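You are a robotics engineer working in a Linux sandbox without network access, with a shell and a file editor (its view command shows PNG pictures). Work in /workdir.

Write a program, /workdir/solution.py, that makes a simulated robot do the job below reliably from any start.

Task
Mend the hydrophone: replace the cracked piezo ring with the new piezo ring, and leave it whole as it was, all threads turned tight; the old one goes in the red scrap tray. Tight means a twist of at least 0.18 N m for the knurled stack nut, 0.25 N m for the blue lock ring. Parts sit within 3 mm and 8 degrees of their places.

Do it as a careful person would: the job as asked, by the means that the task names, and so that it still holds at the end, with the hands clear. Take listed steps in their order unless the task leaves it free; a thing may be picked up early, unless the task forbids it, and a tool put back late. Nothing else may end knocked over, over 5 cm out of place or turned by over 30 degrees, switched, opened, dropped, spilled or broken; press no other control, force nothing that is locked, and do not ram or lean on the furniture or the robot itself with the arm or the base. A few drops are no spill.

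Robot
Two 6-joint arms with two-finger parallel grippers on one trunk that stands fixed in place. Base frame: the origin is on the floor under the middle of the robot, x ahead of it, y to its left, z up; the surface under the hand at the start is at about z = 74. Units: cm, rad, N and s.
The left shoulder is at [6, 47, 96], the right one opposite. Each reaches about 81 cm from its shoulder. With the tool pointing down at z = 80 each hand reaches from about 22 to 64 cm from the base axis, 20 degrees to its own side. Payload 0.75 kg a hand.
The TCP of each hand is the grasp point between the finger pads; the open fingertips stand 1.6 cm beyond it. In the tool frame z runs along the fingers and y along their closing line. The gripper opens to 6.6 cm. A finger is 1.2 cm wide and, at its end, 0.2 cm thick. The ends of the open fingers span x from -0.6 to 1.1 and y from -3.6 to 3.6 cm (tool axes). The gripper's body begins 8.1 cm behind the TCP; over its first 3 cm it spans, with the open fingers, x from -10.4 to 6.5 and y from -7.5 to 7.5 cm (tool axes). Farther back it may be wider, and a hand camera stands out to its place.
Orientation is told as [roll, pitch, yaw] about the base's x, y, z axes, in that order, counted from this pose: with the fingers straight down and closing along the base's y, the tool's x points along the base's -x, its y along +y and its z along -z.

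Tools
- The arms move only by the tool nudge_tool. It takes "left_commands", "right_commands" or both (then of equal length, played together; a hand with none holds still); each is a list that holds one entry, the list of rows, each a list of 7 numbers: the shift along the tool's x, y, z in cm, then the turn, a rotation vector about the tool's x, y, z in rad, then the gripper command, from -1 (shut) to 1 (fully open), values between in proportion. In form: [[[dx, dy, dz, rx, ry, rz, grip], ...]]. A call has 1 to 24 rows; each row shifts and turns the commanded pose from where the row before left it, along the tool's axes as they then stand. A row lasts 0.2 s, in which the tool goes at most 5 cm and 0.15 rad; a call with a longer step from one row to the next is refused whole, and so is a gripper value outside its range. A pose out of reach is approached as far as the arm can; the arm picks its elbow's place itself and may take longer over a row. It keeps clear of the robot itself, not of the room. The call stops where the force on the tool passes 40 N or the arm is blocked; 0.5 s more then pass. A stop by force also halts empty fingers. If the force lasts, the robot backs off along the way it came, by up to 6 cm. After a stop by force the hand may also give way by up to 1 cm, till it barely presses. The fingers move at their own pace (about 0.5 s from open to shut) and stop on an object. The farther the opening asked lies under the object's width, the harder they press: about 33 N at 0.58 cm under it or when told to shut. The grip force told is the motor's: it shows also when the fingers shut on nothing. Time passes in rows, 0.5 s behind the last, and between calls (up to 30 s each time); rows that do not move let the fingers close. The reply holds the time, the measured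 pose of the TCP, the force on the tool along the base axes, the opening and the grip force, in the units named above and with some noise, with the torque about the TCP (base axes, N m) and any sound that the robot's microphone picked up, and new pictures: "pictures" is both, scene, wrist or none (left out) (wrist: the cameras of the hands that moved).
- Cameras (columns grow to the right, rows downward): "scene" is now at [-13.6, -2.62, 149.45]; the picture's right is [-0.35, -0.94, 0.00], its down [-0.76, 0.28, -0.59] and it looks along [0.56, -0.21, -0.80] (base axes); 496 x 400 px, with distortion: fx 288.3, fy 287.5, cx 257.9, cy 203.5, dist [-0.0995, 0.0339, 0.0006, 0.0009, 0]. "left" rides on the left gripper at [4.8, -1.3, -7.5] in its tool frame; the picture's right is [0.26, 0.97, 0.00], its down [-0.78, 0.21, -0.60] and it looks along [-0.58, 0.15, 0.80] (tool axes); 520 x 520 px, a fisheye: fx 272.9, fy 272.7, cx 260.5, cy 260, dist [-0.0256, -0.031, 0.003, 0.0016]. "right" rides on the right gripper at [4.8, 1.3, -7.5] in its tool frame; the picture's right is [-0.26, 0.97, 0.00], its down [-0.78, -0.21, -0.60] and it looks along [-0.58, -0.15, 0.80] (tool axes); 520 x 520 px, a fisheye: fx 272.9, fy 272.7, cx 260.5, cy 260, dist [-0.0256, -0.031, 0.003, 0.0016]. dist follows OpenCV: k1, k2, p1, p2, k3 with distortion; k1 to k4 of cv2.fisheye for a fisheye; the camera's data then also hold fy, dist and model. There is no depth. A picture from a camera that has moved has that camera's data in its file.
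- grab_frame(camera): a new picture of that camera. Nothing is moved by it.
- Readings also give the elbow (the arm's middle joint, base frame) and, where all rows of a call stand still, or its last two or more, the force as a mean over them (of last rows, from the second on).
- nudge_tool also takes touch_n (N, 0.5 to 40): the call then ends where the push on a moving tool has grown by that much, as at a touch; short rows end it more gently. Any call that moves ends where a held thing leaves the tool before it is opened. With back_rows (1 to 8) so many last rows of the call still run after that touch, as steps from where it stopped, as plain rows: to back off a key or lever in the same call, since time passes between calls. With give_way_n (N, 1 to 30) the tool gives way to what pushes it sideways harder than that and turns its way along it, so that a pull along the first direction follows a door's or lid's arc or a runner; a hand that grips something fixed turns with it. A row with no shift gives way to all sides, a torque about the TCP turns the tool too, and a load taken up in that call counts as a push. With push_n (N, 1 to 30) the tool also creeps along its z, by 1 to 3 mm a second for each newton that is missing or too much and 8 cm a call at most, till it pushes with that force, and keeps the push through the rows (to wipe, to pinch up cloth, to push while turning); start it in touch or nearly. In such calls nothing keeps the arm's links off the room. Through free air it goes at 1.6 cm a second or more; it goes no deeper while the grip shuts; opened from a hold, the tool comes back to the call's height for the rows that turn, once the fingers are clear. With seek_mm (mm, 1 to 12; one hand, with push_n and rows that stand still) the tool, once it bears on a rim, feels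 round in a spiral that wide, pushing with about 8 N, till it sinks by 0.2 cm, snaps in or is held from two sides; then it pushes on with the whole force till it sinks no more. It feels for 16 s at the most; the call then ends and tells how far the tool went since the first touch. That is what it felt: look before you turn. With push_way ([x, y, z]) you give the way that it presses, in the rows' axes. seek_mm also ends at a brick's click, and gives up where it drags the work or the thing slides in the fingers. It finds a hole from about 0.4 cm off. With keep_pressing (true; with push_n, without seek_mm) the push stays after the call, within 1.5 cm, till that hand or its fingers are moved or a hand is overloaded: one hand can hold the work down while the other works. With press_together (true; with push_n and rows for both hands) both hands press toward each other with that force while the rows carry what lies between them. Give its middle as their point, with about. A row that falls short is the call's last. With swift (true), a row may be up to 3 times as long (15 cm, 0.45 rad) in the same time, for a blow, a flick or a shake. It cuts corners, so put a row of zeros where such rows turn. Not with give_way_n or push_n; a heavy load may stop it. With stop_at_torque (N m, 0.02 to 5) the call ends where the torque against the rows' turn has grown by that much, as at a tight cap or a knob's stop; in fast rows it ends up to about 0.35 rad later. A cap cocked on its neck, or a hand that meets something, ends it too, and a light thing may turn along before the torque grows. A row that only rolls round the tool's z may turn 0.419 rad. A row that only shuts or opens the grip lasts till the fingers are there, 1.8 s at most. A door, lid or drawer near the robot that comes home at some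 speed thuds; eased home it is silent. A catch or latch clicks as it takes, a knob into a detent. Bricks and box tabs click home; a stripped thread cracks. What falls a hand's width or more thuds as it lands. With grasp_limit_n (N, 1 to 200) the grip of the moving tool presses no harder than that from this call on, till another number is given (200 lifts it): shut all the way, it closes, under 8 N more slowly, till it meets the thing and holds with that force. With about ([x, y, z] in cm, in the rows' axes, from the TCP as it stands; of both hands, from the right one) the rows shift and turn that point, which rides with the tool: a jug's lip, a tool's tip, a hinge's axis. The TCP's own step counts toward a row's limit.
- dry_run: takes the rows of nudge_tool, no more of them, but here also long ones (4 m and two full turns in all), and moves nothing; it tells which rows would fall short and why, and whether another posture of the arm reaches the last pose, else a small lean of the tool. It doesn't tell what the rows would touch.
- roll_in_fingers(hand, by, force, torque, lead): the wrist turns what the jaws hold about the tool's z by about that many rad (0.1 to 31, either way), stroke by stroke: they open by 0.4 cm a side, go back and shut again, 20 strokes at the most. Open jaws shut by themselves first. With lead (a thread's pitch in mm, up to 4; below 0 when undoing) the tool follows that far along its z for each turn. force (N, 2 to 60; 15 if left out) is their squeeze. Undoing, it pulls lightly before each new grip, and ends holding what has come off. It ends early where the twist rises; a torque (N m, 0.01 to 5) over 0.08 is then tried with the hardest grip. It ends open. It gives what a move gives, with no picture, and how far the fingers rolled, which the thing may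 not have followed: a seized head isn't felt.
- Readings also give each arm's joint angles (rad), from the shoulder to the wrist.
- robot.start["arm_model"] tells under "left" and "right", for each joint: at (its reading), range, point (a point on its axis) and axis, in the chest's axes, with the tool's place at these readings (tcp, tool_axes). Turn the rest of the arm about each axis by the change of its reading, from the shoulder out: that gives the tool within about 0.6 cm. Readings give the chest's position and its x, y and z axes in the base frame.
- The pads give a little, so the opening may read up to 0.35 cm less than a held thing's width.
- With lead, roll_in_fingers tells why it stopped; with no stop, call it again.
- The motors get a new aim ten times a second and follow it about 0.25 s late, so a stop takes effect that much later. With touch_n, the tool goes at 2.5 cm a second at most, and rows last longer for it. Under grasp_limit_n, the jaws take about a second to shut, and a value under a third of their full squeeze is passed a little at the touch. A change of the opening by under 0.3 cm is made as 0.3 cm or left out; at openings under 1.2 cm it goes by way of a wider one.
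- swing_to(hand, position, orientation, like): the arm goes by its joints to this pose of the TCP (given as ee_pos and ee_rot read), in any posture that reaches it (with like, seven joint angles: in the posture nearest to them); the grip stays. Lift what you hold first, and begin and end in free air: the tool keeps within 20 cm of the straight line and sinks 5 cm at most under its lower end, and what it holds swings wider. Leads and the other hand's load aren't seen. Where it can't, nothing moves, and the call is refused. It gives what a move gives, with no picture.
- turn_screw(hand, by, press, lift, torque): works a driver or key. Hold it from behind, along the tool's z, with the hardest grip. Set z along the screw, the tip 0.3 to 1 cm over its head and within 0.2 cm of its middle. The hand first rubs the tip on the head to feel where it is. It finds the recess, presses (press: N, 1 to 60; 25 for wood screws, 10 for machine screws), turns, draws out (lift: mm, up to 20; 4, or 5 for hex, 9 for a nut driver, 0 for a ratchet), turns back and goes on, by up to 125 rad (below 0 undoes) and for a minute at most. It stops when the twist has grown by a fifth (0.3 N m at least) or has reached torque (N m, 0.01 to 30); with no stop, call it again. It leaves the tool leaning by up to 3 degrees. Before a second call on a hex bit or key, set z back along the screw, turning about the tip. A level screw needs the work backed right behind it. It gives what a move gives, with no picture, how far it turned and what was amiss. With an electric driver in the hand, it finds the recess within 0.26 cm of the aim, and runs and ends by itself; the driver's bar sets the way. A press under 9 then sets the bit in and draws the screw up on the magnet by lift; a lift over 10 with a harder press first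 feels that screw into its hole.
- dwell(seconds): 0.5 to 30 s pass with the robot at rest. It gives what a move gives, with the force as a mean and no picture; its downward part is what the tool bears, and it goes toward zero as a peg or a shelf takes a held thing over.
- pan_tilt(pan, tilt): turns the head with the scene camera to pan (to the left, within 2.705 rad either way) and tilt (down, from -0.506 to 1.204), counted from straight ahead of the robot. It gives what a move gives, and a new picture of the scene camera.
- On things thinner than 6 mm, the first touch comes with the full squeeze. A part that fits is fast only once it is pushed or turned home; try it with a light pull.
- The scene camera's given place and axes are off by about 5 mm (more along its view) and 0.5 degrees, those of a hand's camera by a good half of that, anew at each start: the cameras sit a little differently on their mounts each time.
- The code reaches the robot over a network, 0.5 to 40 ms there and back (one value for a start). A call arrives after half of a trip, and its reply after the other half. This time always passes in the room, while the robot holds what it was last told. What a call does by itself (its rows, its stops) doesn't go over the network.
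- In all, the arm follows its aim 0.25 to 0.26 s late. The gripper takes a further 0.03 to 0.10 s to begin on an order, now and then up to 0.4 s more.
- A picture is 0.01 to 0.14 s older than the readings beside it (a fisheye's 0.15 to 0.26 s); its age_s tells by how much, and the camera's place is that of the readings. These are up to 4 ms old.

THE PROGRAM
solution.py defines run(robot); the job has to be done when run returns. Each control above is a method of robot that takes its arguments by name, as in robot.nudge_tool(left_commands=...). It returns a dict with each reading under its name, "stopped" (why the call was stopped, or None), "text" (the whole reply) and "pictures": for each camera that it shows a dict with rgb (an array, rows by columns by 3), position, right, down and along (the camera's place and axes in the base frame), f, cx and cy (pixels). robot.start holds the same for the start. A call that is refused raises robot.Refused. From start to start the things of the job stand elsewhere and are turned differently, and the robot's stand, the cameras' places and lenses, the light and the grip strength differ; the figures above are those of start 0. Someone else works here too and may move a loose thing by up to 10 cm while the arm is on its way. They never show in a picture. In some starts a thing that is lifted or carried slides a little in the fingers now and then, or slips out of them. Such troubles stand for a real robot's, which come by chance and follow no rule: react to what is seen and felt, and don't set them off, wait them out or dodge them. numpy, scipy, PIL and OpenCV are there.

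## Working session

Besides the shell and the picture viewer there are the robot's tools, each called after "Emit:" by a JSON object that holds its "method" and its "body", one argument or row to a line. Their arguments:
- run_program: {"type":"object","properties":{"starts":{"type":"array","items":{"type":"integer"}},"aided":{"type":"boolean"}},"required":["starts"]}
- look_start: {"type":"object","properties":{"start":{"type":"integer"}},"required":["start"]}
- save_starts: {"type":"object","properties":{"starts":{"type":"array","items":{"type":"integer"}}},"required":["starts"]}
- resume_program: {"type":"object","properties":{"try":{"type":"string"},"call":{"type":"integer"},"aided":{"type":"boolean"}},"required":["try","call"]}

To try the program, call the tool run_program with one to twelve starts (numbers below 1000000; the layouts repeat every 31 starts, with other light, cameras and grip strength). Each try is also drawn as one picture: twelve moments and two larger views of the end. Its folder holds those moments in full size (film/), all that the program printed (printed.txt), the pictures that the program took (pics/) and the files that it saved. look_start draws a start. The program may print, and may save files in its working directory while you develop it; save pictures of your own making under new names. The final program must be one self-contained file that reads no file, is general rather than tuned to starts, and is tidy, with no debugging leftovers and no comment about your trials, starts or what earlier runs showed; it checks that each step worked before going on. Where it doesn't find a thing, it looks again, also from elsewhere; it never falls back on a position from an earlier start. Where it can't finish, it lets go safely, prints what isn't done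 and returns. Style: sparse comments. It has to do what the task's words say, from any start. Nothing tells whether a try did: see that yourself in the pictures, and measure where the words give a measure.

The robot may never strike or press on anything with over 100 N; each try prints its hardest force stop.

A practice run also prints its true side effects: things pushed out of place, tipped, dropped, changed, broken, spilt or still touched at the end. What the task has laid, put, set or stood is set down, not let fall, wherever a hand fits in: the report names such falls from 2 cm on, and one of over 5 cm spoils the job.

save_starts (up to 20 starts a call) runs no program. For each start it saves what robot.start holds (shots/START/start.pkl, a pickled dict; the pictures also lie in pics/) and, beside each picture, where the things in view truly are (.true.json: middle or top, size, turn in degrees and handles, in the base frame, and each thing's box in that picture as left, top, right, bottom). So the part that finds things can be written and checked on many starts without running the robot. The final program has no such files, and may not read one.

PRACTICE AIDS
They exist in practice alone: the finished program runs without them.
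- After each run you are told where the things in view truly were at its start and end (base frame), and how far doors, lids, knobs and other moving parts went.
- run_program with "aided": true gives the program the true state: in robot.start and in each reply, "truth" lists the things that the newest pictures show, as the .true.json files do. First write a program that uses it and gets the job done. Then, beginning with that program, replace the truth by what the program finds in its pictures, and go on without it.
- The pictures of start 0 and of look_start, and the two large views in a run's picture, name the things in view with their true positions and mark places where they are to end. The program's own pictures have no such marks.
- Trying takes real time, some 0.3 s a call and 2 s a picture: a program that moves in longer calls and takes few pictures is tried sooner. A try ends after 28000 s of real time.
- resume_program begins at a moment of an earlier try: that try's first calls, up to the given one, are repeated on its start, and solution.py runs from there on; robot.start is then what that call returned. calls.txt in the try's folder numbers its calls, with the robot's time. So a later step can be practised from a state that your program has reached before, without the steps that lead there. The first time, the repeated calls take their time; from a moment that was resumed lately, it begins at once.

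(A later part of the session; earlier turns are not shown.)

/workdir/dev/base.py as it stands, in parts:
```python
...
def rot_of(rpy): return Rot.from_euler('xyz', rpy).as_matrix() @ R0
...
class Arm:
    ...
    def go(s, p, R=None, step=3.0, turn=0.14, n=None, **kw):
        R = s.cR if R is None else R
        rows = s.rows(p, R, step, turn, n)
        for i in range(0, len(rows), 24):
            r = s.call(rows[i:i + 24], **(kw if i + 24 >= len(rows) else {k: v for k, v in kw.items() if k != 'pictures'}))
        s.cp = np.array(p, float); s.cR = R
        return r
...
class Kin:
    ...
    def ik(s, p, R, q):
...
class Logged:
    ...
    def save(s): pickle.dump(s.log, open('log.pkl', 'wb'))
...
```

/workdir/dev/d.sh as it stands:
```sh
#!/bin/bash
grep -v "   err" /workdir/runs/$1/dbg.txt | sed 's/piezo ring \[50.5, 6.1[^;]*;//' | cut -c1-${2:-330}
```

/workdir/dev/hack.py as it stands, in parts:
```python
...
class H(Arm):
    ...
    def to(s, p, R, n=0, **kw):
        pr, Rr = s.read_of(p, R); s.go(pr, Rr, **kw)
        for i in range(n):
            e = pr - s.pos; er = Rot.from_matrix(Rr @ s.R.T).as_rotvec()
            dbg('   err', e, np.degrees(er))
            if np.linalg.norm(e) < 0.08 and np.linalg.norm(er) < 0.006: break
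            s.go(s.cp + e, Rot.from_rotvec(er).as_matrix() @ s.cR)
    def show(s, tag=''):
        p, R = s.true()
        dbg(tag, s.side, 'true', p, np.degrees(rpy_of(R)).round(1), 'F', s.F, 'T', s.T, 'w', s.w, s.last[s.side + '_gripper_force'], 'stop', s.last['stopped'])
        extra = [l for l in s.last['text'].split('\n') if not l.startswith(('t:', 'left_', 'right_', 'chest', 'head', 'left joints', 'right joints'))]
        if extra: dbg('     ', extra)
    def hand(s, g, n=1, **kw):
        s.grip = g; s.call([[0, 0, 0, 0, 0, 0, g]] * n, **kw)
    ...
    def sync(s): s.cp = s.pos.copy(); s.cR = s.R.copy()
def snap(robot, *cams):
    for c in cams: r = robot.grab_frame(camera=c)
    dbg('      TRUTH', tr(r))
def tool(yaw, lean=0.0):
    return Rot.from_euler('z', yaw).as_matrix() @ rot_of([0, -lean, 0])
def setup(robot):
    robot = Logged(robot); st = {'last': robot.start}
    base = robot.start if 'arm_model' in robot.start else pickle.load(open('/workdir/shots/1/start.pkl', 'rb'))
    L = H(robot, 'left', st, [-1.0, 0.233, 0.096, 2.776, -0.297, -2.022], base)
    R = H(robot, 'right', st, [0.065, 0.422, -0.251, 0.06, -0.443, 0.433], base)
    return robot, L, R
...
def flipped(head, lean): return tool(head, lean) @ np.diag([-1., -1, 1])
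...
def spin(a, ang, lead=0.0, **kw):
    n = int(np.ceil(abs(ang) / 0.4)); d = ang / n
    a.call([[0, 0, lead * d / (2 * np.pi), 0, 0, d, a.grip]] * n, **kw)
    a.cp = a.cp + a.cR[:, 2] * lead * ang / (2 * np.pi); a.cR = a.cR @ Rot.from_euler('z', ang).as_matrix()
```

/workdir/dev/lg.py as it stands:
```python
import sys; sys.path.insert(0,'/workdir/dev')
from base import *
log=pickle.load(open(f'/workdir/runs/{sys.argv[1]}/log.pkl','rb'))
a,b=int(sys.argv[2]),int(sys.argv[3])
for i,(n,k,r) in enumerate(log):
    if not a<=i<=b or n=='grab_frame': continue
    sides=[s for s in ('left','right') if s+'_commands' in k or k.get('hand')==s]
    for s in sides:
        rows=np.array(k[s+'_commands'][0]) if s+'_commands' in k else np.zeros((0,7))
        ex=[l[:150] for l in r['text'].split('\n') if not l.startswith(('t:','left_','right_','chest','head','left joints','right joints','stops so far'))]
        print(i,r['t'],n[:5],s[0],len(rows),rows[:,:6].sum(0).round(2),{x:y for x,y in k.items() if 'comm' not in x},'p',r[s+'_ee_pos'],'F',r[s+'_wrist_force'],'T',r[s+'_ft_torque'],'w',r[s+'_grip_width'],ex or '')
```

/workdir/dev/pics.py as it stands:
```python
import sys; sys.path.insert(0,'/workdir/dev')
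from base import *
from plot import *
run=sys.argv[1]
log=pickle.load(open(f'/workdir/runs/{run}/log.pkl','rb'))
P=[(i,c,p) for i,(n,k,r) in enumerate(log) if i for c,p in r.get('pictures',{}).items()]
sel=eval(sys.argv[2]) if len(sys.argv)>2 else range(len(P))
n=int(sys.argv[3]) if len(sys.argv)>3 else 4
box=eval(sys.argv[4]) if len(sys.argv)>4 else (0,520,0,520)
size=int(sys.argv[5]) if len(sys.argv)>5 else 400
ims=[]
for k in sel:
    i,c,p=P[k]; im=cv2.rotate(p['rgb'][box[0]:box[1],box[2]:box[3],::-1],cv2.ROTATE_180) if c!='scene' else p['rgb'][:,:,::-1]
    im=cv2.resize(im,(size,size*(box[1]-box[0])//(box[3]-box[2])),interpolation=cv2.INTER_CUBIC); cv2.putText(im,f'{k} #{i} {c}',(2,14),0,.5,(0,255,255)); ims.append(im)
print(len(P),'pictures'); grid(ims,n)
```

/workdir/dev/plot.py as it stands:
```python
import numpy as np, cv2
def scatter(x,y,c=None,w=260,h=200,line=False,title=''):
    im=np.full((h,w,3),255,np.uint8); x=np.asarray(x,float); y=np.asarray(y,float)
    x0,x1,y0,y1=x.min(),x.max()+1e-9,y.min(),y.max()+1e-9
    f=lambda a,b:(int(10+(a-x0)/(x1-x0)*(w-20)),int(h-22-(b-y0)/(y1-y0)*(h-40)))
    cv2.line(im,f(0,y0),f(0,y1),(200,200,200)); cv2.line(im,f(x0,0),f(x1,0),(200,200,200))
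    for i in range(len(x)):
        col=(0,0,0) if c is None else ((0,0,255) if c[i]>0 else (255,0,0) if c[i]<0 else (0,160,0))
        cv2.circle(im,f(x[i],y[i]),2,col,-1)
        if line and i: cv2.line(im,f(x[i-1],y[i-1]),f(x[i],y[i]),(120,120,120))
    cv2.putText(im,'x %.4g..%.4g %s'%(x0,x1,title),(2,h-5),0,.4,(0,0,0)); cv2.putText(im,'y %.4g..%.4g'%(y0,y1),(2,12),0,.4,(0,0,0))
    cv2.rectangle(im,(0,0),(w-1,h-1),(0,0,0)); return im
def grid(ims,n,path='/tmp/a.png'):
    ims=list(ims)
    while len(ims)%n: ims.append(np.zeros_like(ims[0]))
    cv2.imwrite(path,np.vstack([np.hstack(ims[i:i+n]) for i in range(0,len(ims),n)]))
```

View /tmp/a.png

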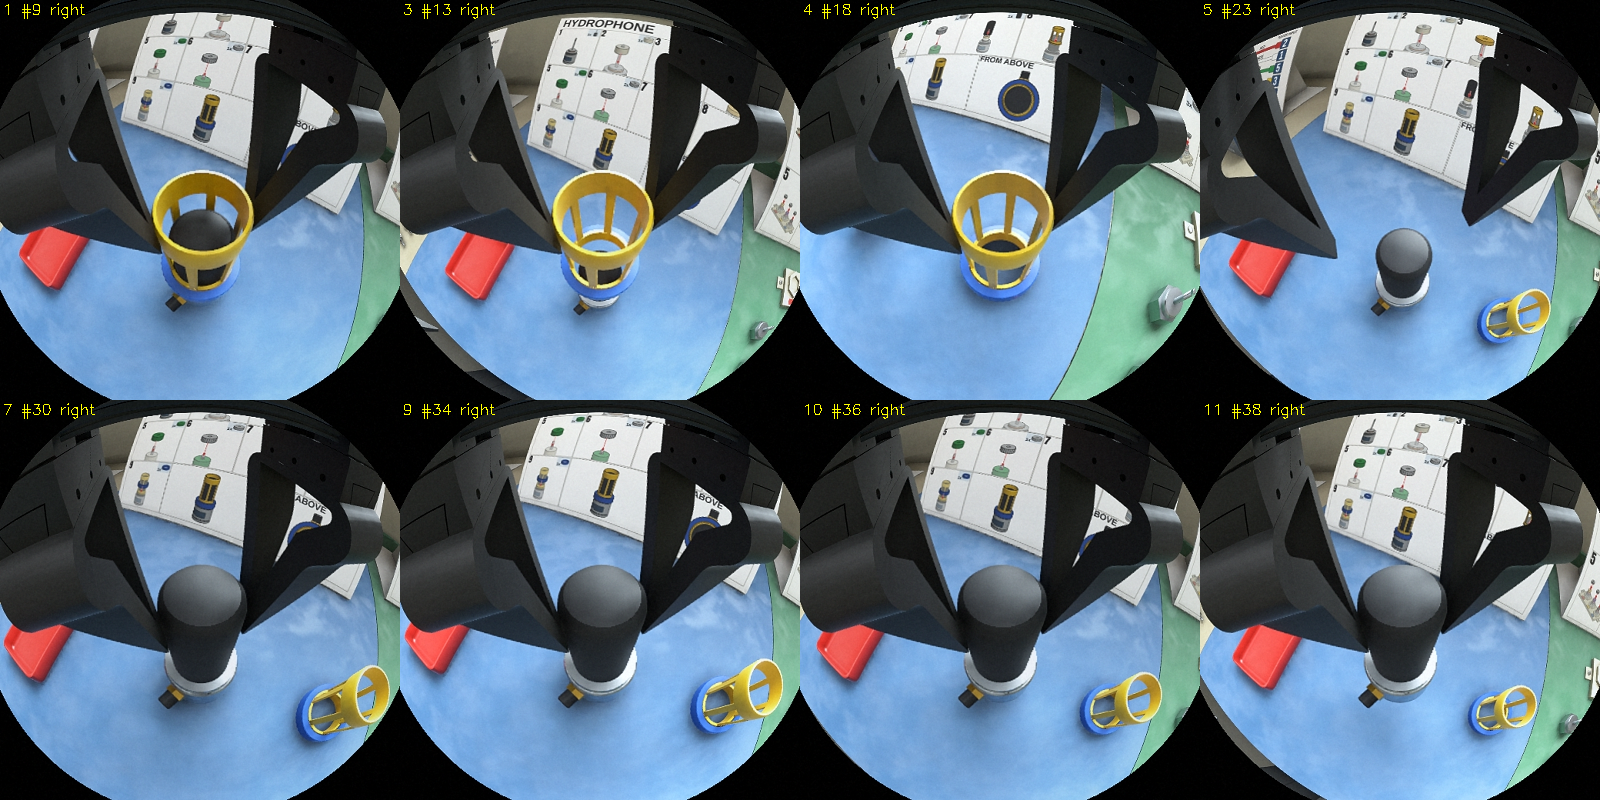

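```bash
cd /workdir; sed -n '148,158p' runs/018_start1/calls.txt | tr '\n' ';'; python3 dev/lg.py 018_start1 22 28 | cut -c1-200
cat >> dev/hack.py <<'E'
def hold(L, C, head, z=75.7, r=4.6):
    hd = np.array([np.cos(head), np.sin(head), 0]); Rh = flipped(head, np.radians(44)); p = C - r * hd + z * Z - 0.25 * Rh[:, 1]
    L.grip = 0.0; L.to(p - 4 * Rh[:, 2], Rh, n=1); L.to(p, Rh, n=1, step=0.5); L.show('pre'); L.hand(-1); L.show('hold')
E
cat > dev/e15.py <<'E'
def run(robot):
    robot, L, R = setup(robot)
    try:
        st = L.st; st['last'] = robot.dwell(seconds=0.5); L.sync(); R.sync(); L.grip = 0; R.grip = 1
        C = np.array([44.4, -15.1, 0]); T = tool(np.radians(40))
        hold(L, np.array([44.3, -15.2, 0]), np.radians(-19))
        R.to(C + 84.5 * Z, T, n=1, step=1); R.hand(-1, grasp_limit_n=200); R.show('cap')
        for z in (85.5, 86.5, 87.5, 88.5, 90, 94):
            R.to(C + z * Z, T, step=0.3); R.show('lift'); L.show('    '); snap(robot, 'left')
        snap(robot, 'right')
    finally:
        robot.save()
E
cat dev/base.py dev/hack.py dev/e15.py > solution.py
```

```text
148 169.1 s nudge_tool;149 170.2 s nudge_tool;150 171.8 s nudge_tool;151 172.5 s nudge_tool;152 172.5 s grab_frame;153 174.2 s nudge_tool;154 174.9 s nudge_tool;155 177.2 s nudge_tool;156 178.8 s nudge_tool;157 178.8 s grab_frame;158 179.7 s nudge_tool;22 172.5 nudge r 1 [-0.31 -0.21  0.33 -0.    0.01 -0.  ] {} p [44.21, -15.12, 90.22] F [-7.0, -5.5, 0.0] T [-0.01, -0.08, -0.02] w 6.6 
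24 174.2 nudge r 6 [ 0.22  0.21  5.17  0.   -0.01  0.  ] {} p [44.51, -14.95, 85.45] F [1.6, -0.6, 2.3] T [0.0, 0.08, -0.02] w 6.6 
25 174.9 nudge r 1 [ 0.39 -0.12  0.7  -0.    0.02 -0.  ] {} p [44.25, -15.18, 84.69] F [-0.9, 0.8, 3.0] T [-0.05, -0.06, -0.07] w 6.6 
26 177.2 nudge r 1 [0 0 0 0 0 0] {} p [44.26, -15.34, 84.57] F [-2.7, -2.4, 2.2] T [0.04, -0.15, -0.05] w 3.58 
27 178.8 nudge r 5 [-0.37  0.12 -1.21  0.   -0.02  0.  ] {} p [44.19, -15.41, 84.57] F [2.7, 2.1, -5.1] T [-0.16, 0.14, -0.01] w 3.58 
```

Emit:
{"method": "resume_program", "body": {
  "try": "018_start1",
  "call": 152,
  "aided": true
}}

```text
start 1: the program ran to its end; ended at 194 s after 22 calls; force stops 0; side effects: hy cap is still touched; picture: runs/019_start1/film.png
truly, at the start (base frame, cm): hydrophone body middle [45.4, -7.0, 79.5], turned -87.0 degrees; piezo ring middle [50.5, 6.1, 74.7], turned 87.0 degrees; yellow guard cage middle [44.7, -7.0, 82.7], turned -87.0 degrees; black hydrophone cap middle [44.7, -7.0, 82.3], turned -87.0 degrees; blue lock ring middle [44.7, -7.0, 78.9], turned -87.0 degrees; red scrap tray top [39.5, 2.8, 74.4], turned -177.0 degrees; red scrap tray middle [39.5, 2.8, 75.2], turned -177.0 degrees; yellow jack plug middle [33.1, 26.9, 74.7], turned 177.0 degrees; red jack plug middle [36.8, 26.9, 74.7], turned 177.0 degrees; white jack plug middle [29.4, 26.9, 74.7], turned 177.0 degrees; blue jack plug middle [40.5, 26.9, 74.7], turned 177.0 degrees; green jack plug middle [44.2, 26.9, 74.7], turned 177.0 degrees; microphone foot middle [38.1, -42.9, 76.4], turned -105.0 degrees; microphone foot middle [31.1, -42.9, 76.4], turned -80.0 degrees; microphone foot middle [45.1, -42.9, 76.4], turned -65.0 degrees; hydrophone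 leaflet middle [71.8, -10.1, 87.3], turned -97.0 degrees
truly, at the end (base frame, cm): hydrophone body middle [43.3, -15.4, 86.3], turned 72.0 degrees; piezo ring middle [50.5, 6.1, 74.7], turned 87.0 degrees; yellow guard cage middle [44.4, -27.6, 77.9], turned 71.0 degrees; black hydrophone cap middle [44.1, -15.6, 89.1], turned 72.0 degrees; blue lock ring middle [44.4, -27.6, 74.7], turned -161.0 degrees; red scrap tray top [39.5, 2.8, 74.4], turned -177.0 degrees; red scrap tray middle [39.5, 2.8, 75.2], turned -177.0 degrees; hydrophone leaflet middle [71.8, -10.1, 87.3], turned -97.0 degrees; microphone foot middle [38.1, -42.9, 76.4], turned -105.0 degrees; microphone foot middle [45.1, -42.9, 76.4], turned -65.0 degrees; microphone foot middle [31.1, -42.9, 76.4], turned -80.0 degrees; pink piezo washer middle [38.1, -51.1, 74.4], turned -90.0 degrees; pink piezo washer middle [45.1, -51.1, 74.4], turned -90.0 degrees; pink piezo washer middle [31.1, -51.1, 74.4], turned -90.0 degrees; green jack plug middle [44.2, 26.9, 74.7], turned 177.0 degrees; yellow jack plug middle [33.1, 26.9, 74.7], turned 177.0 degrees
```

```bash
cd /workdir; dev/d.sh 019_start1 430; python3 dev/pics.py 019_start1 "[0,2,4,5,6]" 3 "(0,520,0,520)" 520
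```

```text
pre left true [ 38.98  -12.99   76.826] [  0.4  43.6 161.4] F [-4.1  9.7  3.4] T [0.05 0.02 0.08] w 3.3 0.1 stop None
      ['left hand out of reach, approached as far as the arm can: row 1 (row 1: joint 2 at its end (1 is at the shoulder); short by 1.4 cm and 0.0 rad)']
hold left true [ 39.145 -13.062  76.817] [  0.4  44.  161. ] F [-0.9  0.3  1.6] T [0.09 0.01 0.04] w 0.0 25.1 stop None
cap right true [ 44.523 -15.082  84.448] [ 0.2  0.3 40.3] F [-1.9 -0.7  4.3] T [ 0.05  0.   -0.08] w 3.55 33.0 stop None
lift right true [ 44.169 -15.397  84.446] [ 0.2  1.9 40.4] F [-6.  -4.9 -8.7] T [ 0.05 -0.09  0.01] w 3.55 33.1 stop None
     left true [ 39.249 -12.952  76.743] [  0.3  44.  161. ] F [ 0.7 -4.4  0.8] T [ 0.12 -0.01  0.03] w 0.0 25.9 stop None
      TRUTH body [43.3, -15.4, 79.5] y72.0 t1;  cage [44.4, -27.6, 77.9] y71.0 t0; cap [44.0, -15.6, 82.3] y72.0 t1; ring [44.4, -27.6, 74.7] y-161.0 t0
lift right true [ 44.24  -15.338  84.947] [ 0.2  2.2 40.4] F [-4.7 -4.4 -9.4] T [ 0.02 -0.06  0.03] w 3.55 32.6 stop None
     left true [ 39.236 -12.969  76.713] [  0.3  44.  161. ] F [ 1.1 -3.3  0.8] T [0.09 0.   0.02] w 0.0 25.2 stop None
      TRUTH body [43.2, -15.4, 80.0] y72.0 t1;  cage [44.4, -27.6, 77.9] y71.0 t0; cap [44.0, -15.6, 82.8] y72.0 t1; ring [44.4, -27.6, 74.7] y-161.0 t0
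lift right true [ 44.066 -15.481  85.24 ] [ 0.2  3.2 40.4] F [ -2.   -0.8 -12.1] T [ 0.06 -0.07  0.05] w 3.55 32.7 stop None
     left true [ 39.236 -12.969  76.713] [  0.3  44.  161. ] F [-0.4 -2.3  0.5] T [ 0.09 -0.01  0.01] w 0.0 25.2 stop None
      TRUTH body [43.1, -15.6, 80.4] y72.0 t2;  cage [44.4, -27.6, 77.9] y71.0 t0; cap [43.9, -15.7, 83.2] y72.0 t2; ring [44.4, -27.6, 74.7] y-161.0 t0
lift right true [ 44.086 -15.463  85.746] [ 0.2  3.6 40.4] F [  0.9   0.6 -13.6] T [ 0.06 -0.07  0.04] w 3.55 33.0 stop None
     left true [ 39.236 -12.969  76.713] [  0.3  44.  161. ] F [ 1.  -2.5 -0.4] T [0.1 0.  0. ] w 0.0 24.6 stop None
      TRUTH body [43.0, -15.6, 80.8] y72.0 t3;  cage [44.4, -27.6, 77.9] y71.0 t0; cap [43.8, -15.8, 83.6] y72.0 t3; ring [44.4, -27.6, 74.7] y-161.0 t0
lift right true [ 44.133 -15.423  87.136] [ 0.2  3.7 40.4] F [  0.9   1.2 -14.5] T [ 0.1  -0.09  0.09] w 3.52 32.7 stop None
     left true [ 39.236 -12.969  76.713] [  0.3  44.  161. ] F [ 0.  -2.9  0.8] T [0.1  0.   0.05] w 0.0 25.4 stop None
      TRUTH body [43.1, -15.6, 82.3] y72.0 t3;  cage [44.4, -27.6, 77.9] y71.0 t0; cap [43.9, -15.7, 85.1] y72.0 t3; ring [44.4, -27.6, 74.7] y-161.0 t0
lift right true [ 44.359 -15.235  91.209] [ 0.2  3.8 40.4] F [  1.3   1.6 -12.3] T [ 0.05 -0.07  0.03] w 3.52 33.3 stop None
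     left true [ 39.22  -12.925  76.639] [  0.2  43.9 160.9] F [ 0.6 -1.5  0.6] T [0.09 0.02 0.  ] w 0.0 25.1 stop None
      TRUTH body [43.3, -15.4, 86.3] y72.0 t3;  cage [44.4, -27.6, 77.9] y71.0 t0; cap [44.1, -15.6, 89.1] y72.0 t3; ring [44.4, -27.6, 74.7] y-161.0 t0
      TRUTH body [43.3, -15.4, 86.3] y72.0 t3;  cage [44.4, -27.6, 77.9] y71.0 t0; cap [44.1, -15.6, 89.1] y72.0 t3; ring [44.4, -27.6, 74.7] y-161.0 t0
7 pictures
```

View /tmp/a.png

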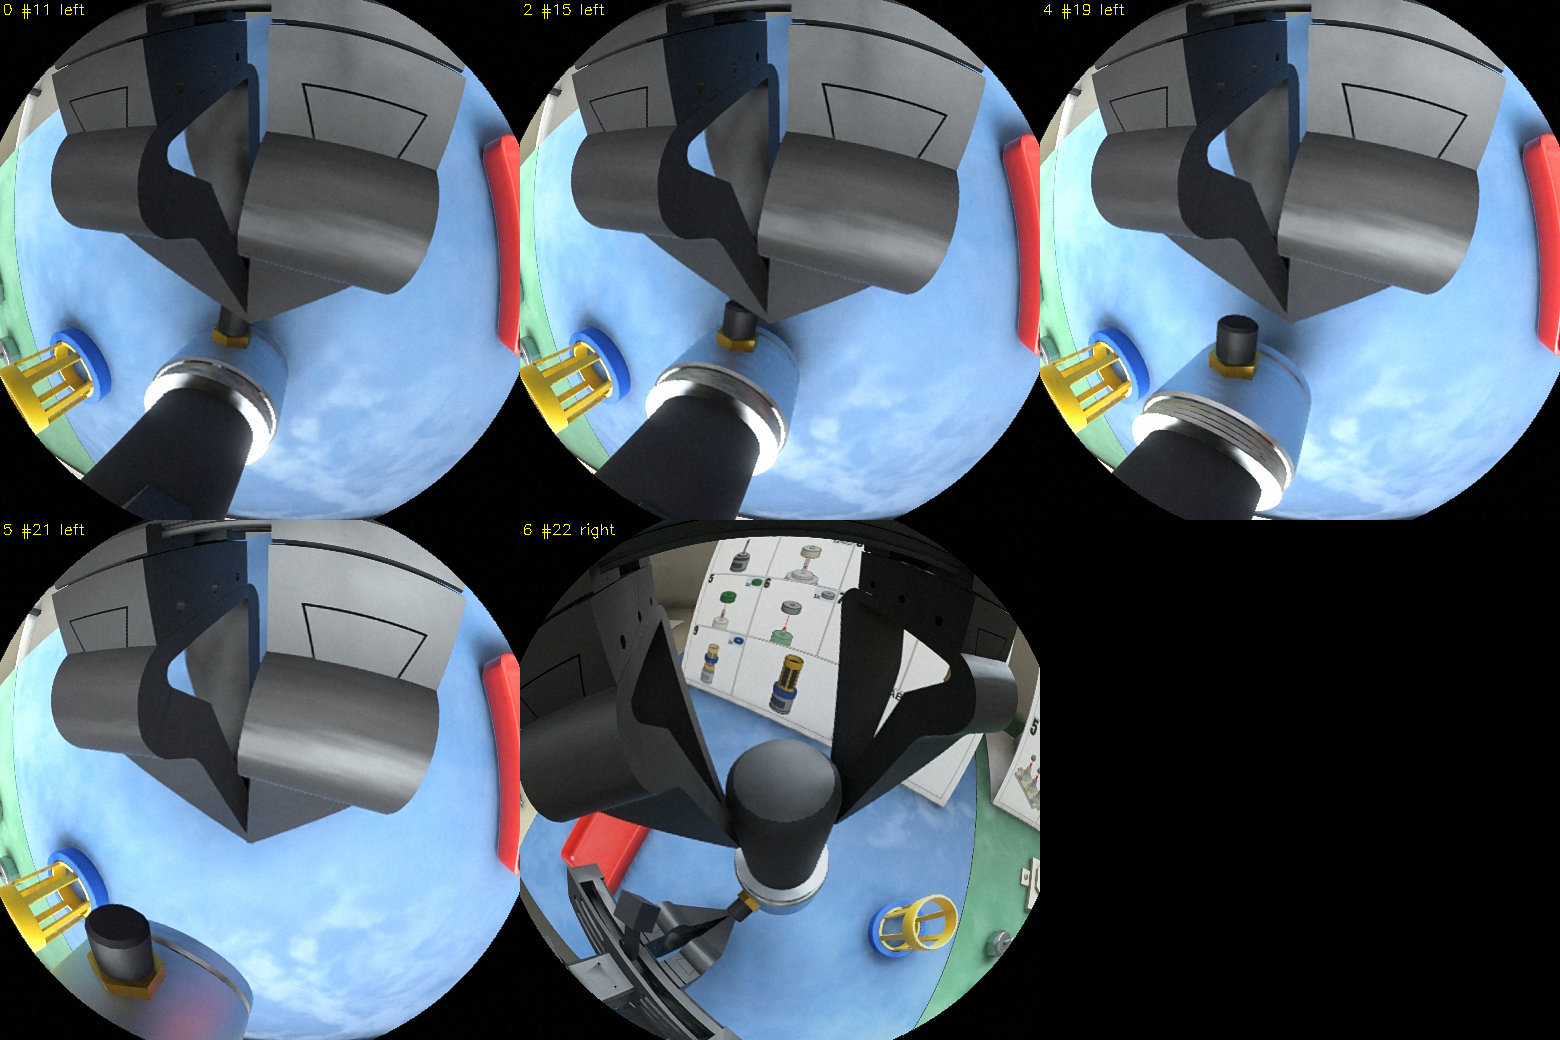

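```bash
cd /workdir; python3 - <<'E'
import sys; sys.path.insert(0,'dev')
from base import *
s=pickle.load(open('shots/1/start.pkl','rb'))
K=Kin(s,'left'); print(K.lim); print(K.q0); print(K.pt); print(K.ax)
log=pickle.load(open('runs/019_start1/log.pkl','rb')); print(log[5][2]['left_joint angles'])
log=pickle.load(open('runs/013_start1/log.pkl','rb')); print(log[5][2]['left_joint angles'])
def tool(yaw, lean=0.0): return Rot.from_euler('z', yaw).as_matrix() @ rot_of([0, -lean, 0])
def flipped(head, lean): return tool(head, lean) @ np.diag([-1., -1, 1])
for h in (-10,-19,-32,-45,-60,-75,-90):
    hh=np.radians(h); p=np.array([44.3,-15.2,75.3])-4.6*np.array([np.cos(hh),np.sin(hh),0])
    print(h,K.ik(p,flipped(hh,np.radians(44)),[1.21,0.83,1.17,2.35,-0.64,1.18]))
E
```

```text
[[-3.054  3.054]
 [-1.815  1.222]
 [ 0.035  3.107]
 [-3.054  3.054]
 [-1.833  2.199]
 [-3.054  3.054]]
[0.936 0.439 1.13  0.001 1.596 0.932]
[[  5.99  47.01  91.2 ]
 [  5.99  47.01  96.  ]
 [ 16.76  32.4  120.62]
 [ 28.62  16.3  120.65]
 [ 34.55   8.25 120.66]
 [ 34.4    8.44 110.19]]
[[ 0.     0.    -1.   ]
 [ 0.805  0.593  0.   ]
 [ 0.805  0.593  0.   ]
 [-0.593  0.805 -0.001]
 [ 0.805  0.593 -0.   ]
 [ 0.014 -0.019  1.   ]]
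[1.243, 1.236, 0.0, 0.628, 2.332, -0.888, 1.311]
[1.175, 1.164, 0.0, 0.845, 2.321, -0.6, 1.166]
-10 (array([ 1.242,  1.588, -0.03 ,  2.468, -1.231,  1.167]), np.float64(2.1279662553792544))
-19 (array([ 1.216,  1.379,  0.401,  2.421, -0.952,  1.191]), np.float64(1.9334518245608603e-06))
-32 (array([ 1.163,  1.165,  0.843,  2.373, -0.605,  1.132]), np.float64(1.1706864611860791e-06))
-45 (array([ 1.096,  1.085,  1.012,  2.507, -0.367,  0.829]), np.float64(1.4360597443048287e-06))
-60 (array([ 1.009,  1.06 ,  1.065,  3.249, -0.249, -0.132]), np.float64(9.530881823516677e-06))
-75 (array([ 0.924,  1.099,  0.982,  3.839, -0.419, -0.937]), np.float64(4.0531145721877314e-06))
-90 (array([ 0.851,  1.222,  0.724,  3.907, -0.723, -1.187]), np.float64(1.5794384362619212e-06))
```

```bash
cd /workdir; cat > dev/e15.py <<'E'
def run(robot):
    robot, L, R = setup(robot)
    try:
        st = L.st; st['last'] = robot.dwell(seconds=0.5); L.sync(); R.sync(); L.grip = 0; R.grip = 1
        C = np.array([44.4, -15.1, 0]); T = tool(np.radians(40))
        R.to(C + 84.5 * Z, T, n=1, step=1); R.hand(-1, grasp_limit_n=200); R.show('cap')
        T = tool(np.radians(20)); R.to(C + 84.5 * Z, T, turn=0.05); snap(robot, 'right')
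        hold(L, np.array([44.3, -15.2, 0]), np.radians(-38))
        for z in (85.5, 86.5, 87.5, 88.5, 90, 94):
            R.to(C + z * Z, T, step=0.3); R.show('lift'); L.show('    '); snap(robot, 'left')
        snap(robot, 'right')
    finally:
        robot.save()
E
cat dev/base.py dev/hack.py dev/e15.py > solution.py
```

```text
(no output)
```

Emit:
{"method": "resume_program", "body": {
  "try": "018_start1",
  "call": 152,
  "aided": true
}}

```text
start 1: the program ran to its end; ended at 196 s after 24 calls; force stops 0; side effects: hy body is still touched; hy cap is still touched; picture: runs/020_start1/film.png
truly, at the start (base frame, cm): hydrophone body middle [45.4, -7.0, 79.5], turned -87.0 degrees; piezo ring middle [50.5, 6.1, 74.7], turned 87.0 degrees; yellow guard cage middle [44.7, -7.0, 82.7], turned -87.0 degrees; black hydrophone cap middle [44.7, -7.0, 82.3], turned -87.0 degrees; blue lock ring middle [44.7, -7.0, 78.9], turned -87.0 degrees; red scrap tray top [39.5, 2.8, 74.4], turned -177.0 degrees; red scrap tray middle [39.5, 2.8, 75.2], turned -177.0 degrees; yellow jack plug middle [33.1, 26.9, 74.7], turned 177.0 degrees; red jack plug middle [36.8, 26.9, 74.7], turned 177.0 degrees; white jack plug middle [29.4, 26.9, 74.7], turned 177.0 degrees; blue jack plug middle [40.5, 26.9, 74.7], turned 177.0 degrees; green jack plug middle [44.2, 26.9, 74.7], turned 177.0 degrees; microphone foot middle [38.1, -42.9, 76.4], turned -105.0 degrees; microphone foot middle [31.1, -42.9, 76.4], turned -80.0 degrees; microphone foot middle [45.1, -42.9, 76.4], turned -65.0 degrees; hydrophone leaflet middle [71.8, -10.1, 87.3], turned -97.0 degrees
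truly, at the end (base frame, cm): hydrophone body middle [43.6, -14.9, 79.5], turned 54.0 degrees; piezo ring middle [50.5, 6.1, 74.7], turned 87.0 degrees; brass electrode middle [44.2, -15.4, 81.3], turned 54.0 degrees; piezo ring middle [44.2, -15.4, 82.4], turned 54.0 degrees; green insulator middle [44.2, -15.4, 83.6], turned 54.0 degrees; yellow guard cage middle [44.4, -27.6, 77.9], turned 71.0 degrees; knurled stack nut middle [44.2, -15.4, 84.5], turned 54.0 degrees; black hydrophone cap middle [44.4, -15.3, 90.7], turned 52.0 degrees; blue lock ring middle [44.4, -27.6, 74.7], turned -161.0 degrees; cracked piezo ring middle [44.2, -15.4, 80.2], turned 54.0 degrees; red scrap tray middle [39.5, 2.8, 75.2], turned -177.0 degrees; hydrophone leaflet middle [71.8, -10.1, 87.3], turned -97.0 degrees; microphone foot middle [38.1, -42.9, 76.4], turned -105.0 degrees; microphone foot middle [45.1, -42.9, 76.4], turned -65.0 degrees; microphone foot middle [31.1, -42.9, 76.4], turned -80.0 degrees; pink piezo washer middle [38.1, -51.1, 74.4], turned -90.0 degrees
```

```bash
cd /workdir; dev/d.sh 020_start1 530; python3 dev/pics.py 020_start1 "[1,3,5,6,7]" 3 "(0,520,0,520)" 520
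```

```text
cap right true [ 44.523 -15.153  84.394] [ 0.1  0.3 40.4] F [0.9 1.5 4.8] T [-0.2  -0.08  0.05] w 3.55 33.2 stop None
      TRUTH body [43.7, -14.8, 79.5] y54.0 t0;  cage [44.4, -27.6, 77.9] y71.0 t0; cap [44.3, -15.2, 82.3] y52.0 t0; ring [44.4, -27.6, 74.7] y-161.0 t0
pre left true [ 40.822 -12.235  75.778] [  0.2  44.  142.3] F [-3.6 10.6  3.8] T [-0.13  0.07  0.02] w 3.3 0.1 stop None
hold left true [ 40.859 -12.249  75.741] [ -0.1  44.1 142. ] F [-2.8  4.8  3.5] T [0.   0.12 0.03] w 1.55 33.0 stop None
lift right true [ 44.375 -15.207  84.394] [-0.2  1.2 20.6] F [-5.6 -5.1 -8.3] T [ 0.2  -0.18 -0.02] w 3.55 32.9 stop None
     left true [ 40.727 -12.353  75.65 ] [ -0.1  44.2 141.6] F [-3.1  4.   3. ] T [0.06 0.01 0.01] w 1.55 33.2 stop None
      TRUTH body [43.6, -14.9, 79.5] y54.0 t0;  cage [44.4, -27.6, 77.9] y71.0 t0; cap [44.2, -15.4, 82.3] y52.0 t0; ring [44.4, -27.6, 74.7] y-161.0 t0
lift right true [ 44.422 -15.167  85.229] [-0.3  1.6 20.6] F [-0.6  0.3 -4.1] T [ 0.07 -0.01  0.02] w 3.55 32.8 stop None
      ['heard: pop']
     left true [ 40.727 -12.353  75.65 ] [ -0.1  44.2 141.6] F [-4.2  5.7  3.4] T [-0.06  0.03 -0.07] w 1.55 32.8 stop None
      ['heard: pop']
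      TRUTH body [43.6, -14.9, 79.5] y54.0 t0;  cage [44.4, -27.6, 77.9] y71.0 t0; cap [44.2, -15.4, 83.1] y52.0 t0; ring [44.4, -27.6, 74.7] y-161.0 t0
lift right true [ 44.393 -15.19   86.187] [-0.3  1.6 20.6] F [ 0.9  0.6 -4.2] T [ 0.06 -0.02  0.01] w 3.55 33.1 stop None
     left true [ 40.727 -12.353  75.65 ] [ -0.1  44.2 141.6] F [-3.2  5.6  3. ] T [-0.14  0.06 -0.08] w 1.55 32.7 stop None
      TRUTH body [43.6, -14.9, 79.5] y54.0 t0;  cage [44.4, -27.6, 77.9] y71.0 t0; cap [44.2, -15.4, 84.1] y52.0 t0; ring [44.4, -27.6, 74.7] y-161.0 t0; cracked piezo ring [44.2, -15.4, 80.2] y54.0 t0
lift right true [ 44.47  -15.126  87.177] [-0.3  1.6 20.6] F [-0.7  0.9 -3.9] T [ 0.08  0.   -0.01] w 3.55 32.9 stop None
     left true [ 40.751 -12.404  75.728] [ -0.1  44.3 141.7] F [-3.2  4.5  3.9] T [-0.09  0.02 -0.08] w 1.55 33.3 stop None
      TRUTH body [43.6, -14.9, 79.5] y54.0 t0;  electrode [44.2, -15.4, 81.3] y54.0 t0; cage [44.4, -27.6, 77.9] y71.0 t0; cap [44.2, -15.4, 85.0] y52.0 t0; ring [44.4, -27.6, 74.7] y-161.0 t0; cracked piezo ring [44.2, -15.4, 80.2] y54.0 t0
lift right true [ 44.48  -15.116  88.67 ] [-0.3  1.6 20.6] F [ 0.   1.1 -3.7] T [ 0.08 -0.01  0.03] w 3.55 33.4 stop None
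     left true [ 40.751 -12.404  75.728] [ -0.1  44.3 141.7] F [-3.3  3.8  4.4] T [-0.11  0.04 -0.07] w 1.55 33.5 stop None
      TRUTH body [43.6, -14.9, 79.5] y54.0 t0;  electrode [44.2, -15.4, 81.3] y54.0 t0; piezo ring [44.2, -15.4, 82.4] y54.0 t0; cage [44.4, -27.6, 77.9] y71.0 t0; cap [44.3, -15.3, 86.6] y52.0 t0; ring [44.4, -27.6, 74.7] y-161.0 t0; cracked piezo ring [44.2, -15.4, 80.2] y54.0 t0
lift right true [ 44.658 -15.031  92.794] [-0.4  1.7 20.6] F [-0.2  1.3 -4.1] T [ 0.08 -0.02  0.03] w 3.55 32.7 stop None
     left true [ 40.742 -12.386  75.659] [ -0.1  44.2 141.6] F [-2.6  5.5  3.3] T [-0.1   0.   -0.06] w 1.55 33.0 stop None
      TRUTH body [43.6, -14.9, 79.5] y54.0 t0;  electrode [44.2, -15.4, 81.3] y54.0 t0; piezo ring [44.2, -15.4, 82.4] y54.0 t0; insulator [44.2, -15.4, 83.6] y54.0 t0; cage [44.4, -27.6, 77.9] y71.0 t0; cap [44.4, -15.3, 90.7] y52.0 t1; ring [44.4, -27.6, 74.7] y-161.0 t0; cracked piezo ring [44.2, -15.4, 80.2] y54.0 t0
      TRUTH body [43.6, -14.9, 79.5] y54.0 t0;  electrode [44.2, -15.4, 81.3] y54.0 t0; piezo ring [44.2, -15.4, 82.4] y54.0 t0; insulator [44.2, -15.4, 83.6] y54.0 t0; cage [44.4, -27.6, 77.9] y71.0 t0; nut [44.2, -15.4, 84.5] y54.0 t0; cap [44.4, -15.3, 90.7] y52.0 t1; ring [44.4, -27.6, 74.7] y-161.0 t0; cracked piezo ring [44.2, -15.4, 80.2] y54.0 t0
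8 pictures
```

View /tmp/a.png

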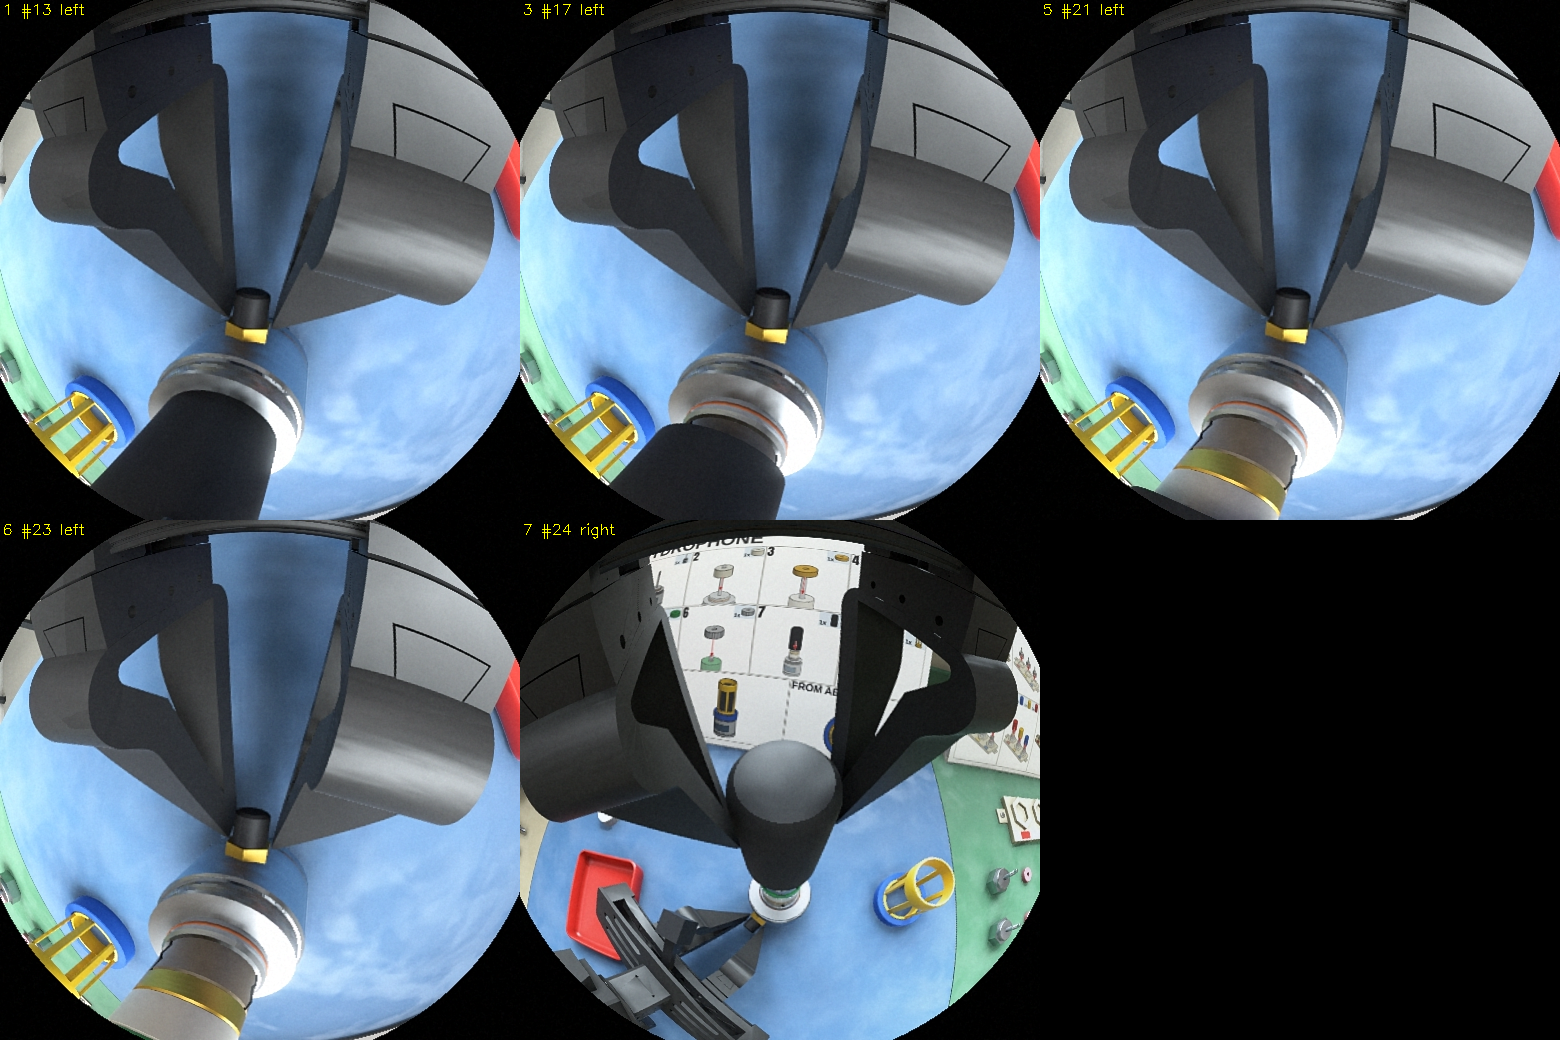

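```bash
cd /workdir; python3 - <<'E'
import sys; sys.path.insert(0,'dev')
from base import *
log=pickle.load(open('runs/020_start1/log.pkl','rb'))
for t in log[-1][2]['truth']:
    if not any(k in t['name'] for k in ('jack', 'micro', 'pink', 'weight', 'leaflet')): print(t)
for i in (13,14): print(log[i][2]['text'][-300:]); print([k for k in log[i][2] if 'left' not in k and 'right' not in k])
E
tail -3 runs/020_start1/calls.txt; ls runs/020_start1/film; python3 - <<'E'
import cv2
im=cv2.imread('/workdir/runs/020_start1/pics/'+sorted(__import__('os').listdir('/workdir/runs/020_start1/pics'))[-3])
print(im.shape)
cv2.imwrite('/tmp/a.png',cv2.resize(cv2.rotate(im,cv2.ROTATE_180)[300:520,90:330],None,fx=4,fy=4,interpolation=cv2.INTER_CUBIC))
E
```

```text
{'name': 'hydrophone body', 'centre': [43.6, -14.9, 79.5], 'size': [5.2, 6.7, 11.0], 'yaw': 54.0, 'tilt': 0, 'foot_top_z': [74.0, 84.9]}
{'name': 'piezo ring', 'centre': [50.5, 6.1, 74.7], 'size': [2.8, 2.7, 1.4], 'yaw': 87.0, 'tilt': 0, 'foot_top_z': [74.0, 75.4]}
{'name': 'brass electrode', 'centre': [44.2, -15.4, 81.3], 'size': [2.8, 2.7, 0.8], 'yaw': 54.0, 'tilt': 0, 'foot_top_z': [80.9, 81.7]}
{'name': 'piezo ring', 'centre': [44.2, -15.4, 82.4], 'size': [2.8, 2.7, 1.4], 'yaw': 54.0, 'tilt': 0, 'foot_top_z': [81.7, 83.1]}
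{'name': 'green insulator', 'centre': [44.2, -15.4, 83.6], 'size': [2.8, 2.7, 1.0], 'yaw': 54.0, 'tilt': 0, 'foot_top_z': [83.1, 84.1]}
{'name': 'yellow guard cage', 'centre': [44.4, -27.6, 77.9], 'size': [4.8, 4.8, 7.8], 'yaw': 71.0, 'tilt': 0, 'foot_top_z': [74.0, 81.8]}
{'name': 'knurled stack nut', 'centre': [44.2, -15.4, 84.5], 'size': [2.6, 2.5, 0.9], 'yaw': 54.0, 'tilt': 0, 'foot_top_z': [84.1, 85.0]}
{'name': 'black hydrophone cap', 'centre': [44.4, -15.3, 90.7], 'size': [3.7, 3.7, 7.0], 'yaw': 52.0, 'tilt': 1, 'foot_top_z': [87.2, 94.2]}
{'name': 'blue lock ring', 'centre': [44.4, -27.6, 74.7], 'size': [5.7, 5.7, 1.4], 'yaw': -161.0, 'tilt': 0, 'foot_top_z': [74.0, 75.4]}
{'name': 'cracked piezo ring', 'centre': [44.2, -15.4, 80.2], 'size': [2.8, 2.7, 1.4], 'yaw': 54.0, 'tilt': 0, 'foot_top_z': [79.5, 80.9]}
{'name': 'red scrap tray', 'centre': [39.5, 2.8, 75.2], 'size': [11.0, 8.5, 2.4], 'yaw': -177.0, 'tilt': 0, 'foot_top_z': [74.0, 76.4]}
taken
['stopped', 'text', 'taken', 'truth', 'pictures']
es: [0.689, 0.632, 0.0, 1.323, 0.003, 1.22, 0.321]
right_elbow: [23.41, -32.7, 116.68]
right joints allow a turn about the tool's z of: [2.618, -3.316]
chest position: [-0.01, 0.01, 96.0]
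chest axes: [[1.0, 0.0, 0.0001], [0.0, 1.0, 0.0], [-0.0001, 0.0, 1.0]]
head pan, tilt: [0.059, 0.932]
heard: pop
['stopped', 'text', 't', 'chest position', 'chest axes', 'head pan, tilt', 'heard', 'truth', 'pictures']
174 195.8 s nudge_tool
175 195.8 s grab_frame
176 195.8 s grab_frame
00_172s.png
01_172s.png
02_182s.png
03_182s.png
04_182s.png
05_182s.png
06_192s.png
07_192s.png
08_192s.png
09_192s.png
10_196s.png
11_196s.png
(520, 520, 3)
```

View /tmp/a.png

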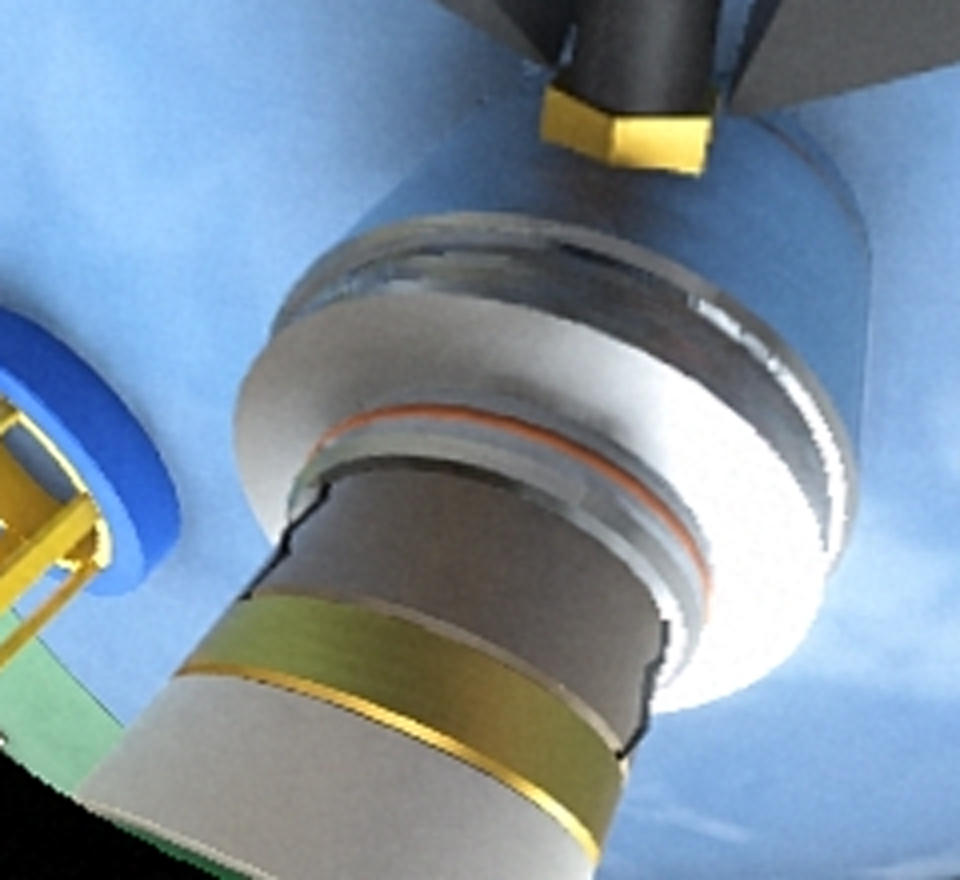

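```bash
cd /workdir; cat > dev/e16.py <<'E'
def run(robot):
    robot, L, R = setup(robot)
    try:
        st = L.st; st['last'] = robot.dwell(seconds=0.5); L.sync(); R.sync(); L.grip = -1; R.grip = -1
        C = np.array([44.3, -15.3, 0]); T = tool(np.radians(20))
        P = np.array([35., -27, 0]); R.to(P + 94 * Z, T); R.to(P + 82 * Z, T, n=1); R.to(P + 79.4 * Z, T, step=0.3); R.show('park')
        R.hand(1); R.to(P + 92 * Z, T); R.to(C + 91 * Z, T, n=1); snap(robot, 'right')
        R.grip = 0.2; T = tool(np.radians(-10)); R.to(C + 87 * Z, T, n=1); snap(robot, 'right')
        R.to(C + 85.5 * Z, T, n=2, step=0.4); R.show(); snap(robot, 'right', 'left'); R.hand(-1); R.show('nut')
        for i in range(10):
            spin(R, -0.06); R.show('t%d' % i)
        snap(robot, 'right')
        spin(R, -2.4); R.hand(0.2); spin(R, 3.0)
        for i in range(8):
            R.hand(-1, grasp_limit_n=15); spin(R, -3.0); R.show('spun'); snap(robot, 'right')
            R.hand(0.2); spin(R, 3.0); R.go(R.cp + 0.05 * Z)
    finally:
        robot.save()
E
cat dev/base.py dev/hack.py dev/e16.py > solution.py
```

```text
(no output)
```

Emit:
{"method": "resume_program", "body": {
  "try": "020_start1",
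  "call": 174,
  "aided": true
}}

```text
start 1: the program ran to its end; ended at 295 s after 81 calls; force stops 0; side effects: hy body is still touched; picture: runs/021_start1/film.png
truly, at the start (base frame, cm): hydrophone body middle [45.4, -7.0, 79.5], turned -87.0 degrees; piezo ring middle [50.5, 6.1, 74.7], turned 87.0 degrees; yellow guard cage middle [44.7, -7.0, 82.7], turned -87.0 degrees; black hydrophone cap middle [44.7, -7.0, 82.3], turned -87.0 degrees; blue lock ring middle [44.7, -7.0, 78.9], turned -87.0 degrees; red scrap tray top [39.5, 2.8, 74.4], turned -177.0 degrees; red scrap tray middle [39.5, 2.8, 75.2], turned -177.0 degrees; yellow jack plug middle [33.1, 26.9, 74.7], turned 177.0 degrees; red jack plug middle [36.8, 26.9, 74.7], turned 177.0 degrees; white jack plug middle [29.4, 26.9, 74.7], turned 177.0 degrees; blue jack plug middle [40.5, 26.9, 74.7], turned 177.0 degrees; green jack plug middle [44.2, 26.9, 74.7], turned 177.0 degrees; microphone foot middle [38.1, -42.9, 76.4], turned -105.0 degrees; microphone foot middle [31.1, -42.9, 76.4], turned -80.0 degrees; microphone foot middle [45.1, -42.9, 76.4], turned -65.0 degrees; hydrophone leaflet middle [71.8, -10.1, 87.3], turned -97.0 degrees
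truly, at the end (base frame, cm): hydrophone body middle [42.6, -16.5, 80.0], turned 52.0 degrees; piezo ring middle [50.5, 6.1, 74.7], turned 87.0 degrees; brass electrode middle [42.5, -17.7, 81.6], turned 52.0 degrees; piezo ring middle [42.1, -18.1, 82.5], turned 53.0 degrees; green insulator middle [41.7, -18.5, 83.6], turned 53.0 degrees; yellow guard cage middle [44.4, -27.6, 77.9], turned 71.0 degrees; knurled stack nut middle [41.3, -18.8, 84.4], turned 59.0 degrees; black hydrophone cap middle [35.7, -26.5, 77.5], turned 51.0 degrees; blue lock ring middle [44.4, -27.6, 74.7], turned -161.0 degrees; cracked piezo ring middle [42.9, -17.3, 80.6], turned 52.0 degrees; red scrap tray top [39.5, 2.8, 74.4], turned -177.0 degrees; red scrap tray middle [39.5, 2.8, 75.2], turned -177.0 degrees; hydrophone leaflet middle [71.8, -10.1, 87.3], turned -97.0 degrees; microphone foot middle [45.1, -42.9, 76.4], turned -65.0 degrees; microphone foot middle [38.1, -42.9, 76.4], turned -105.0 degrees; microphone foot middle [31.1, -42.9, 76.4], turned -80.0 degrees
```

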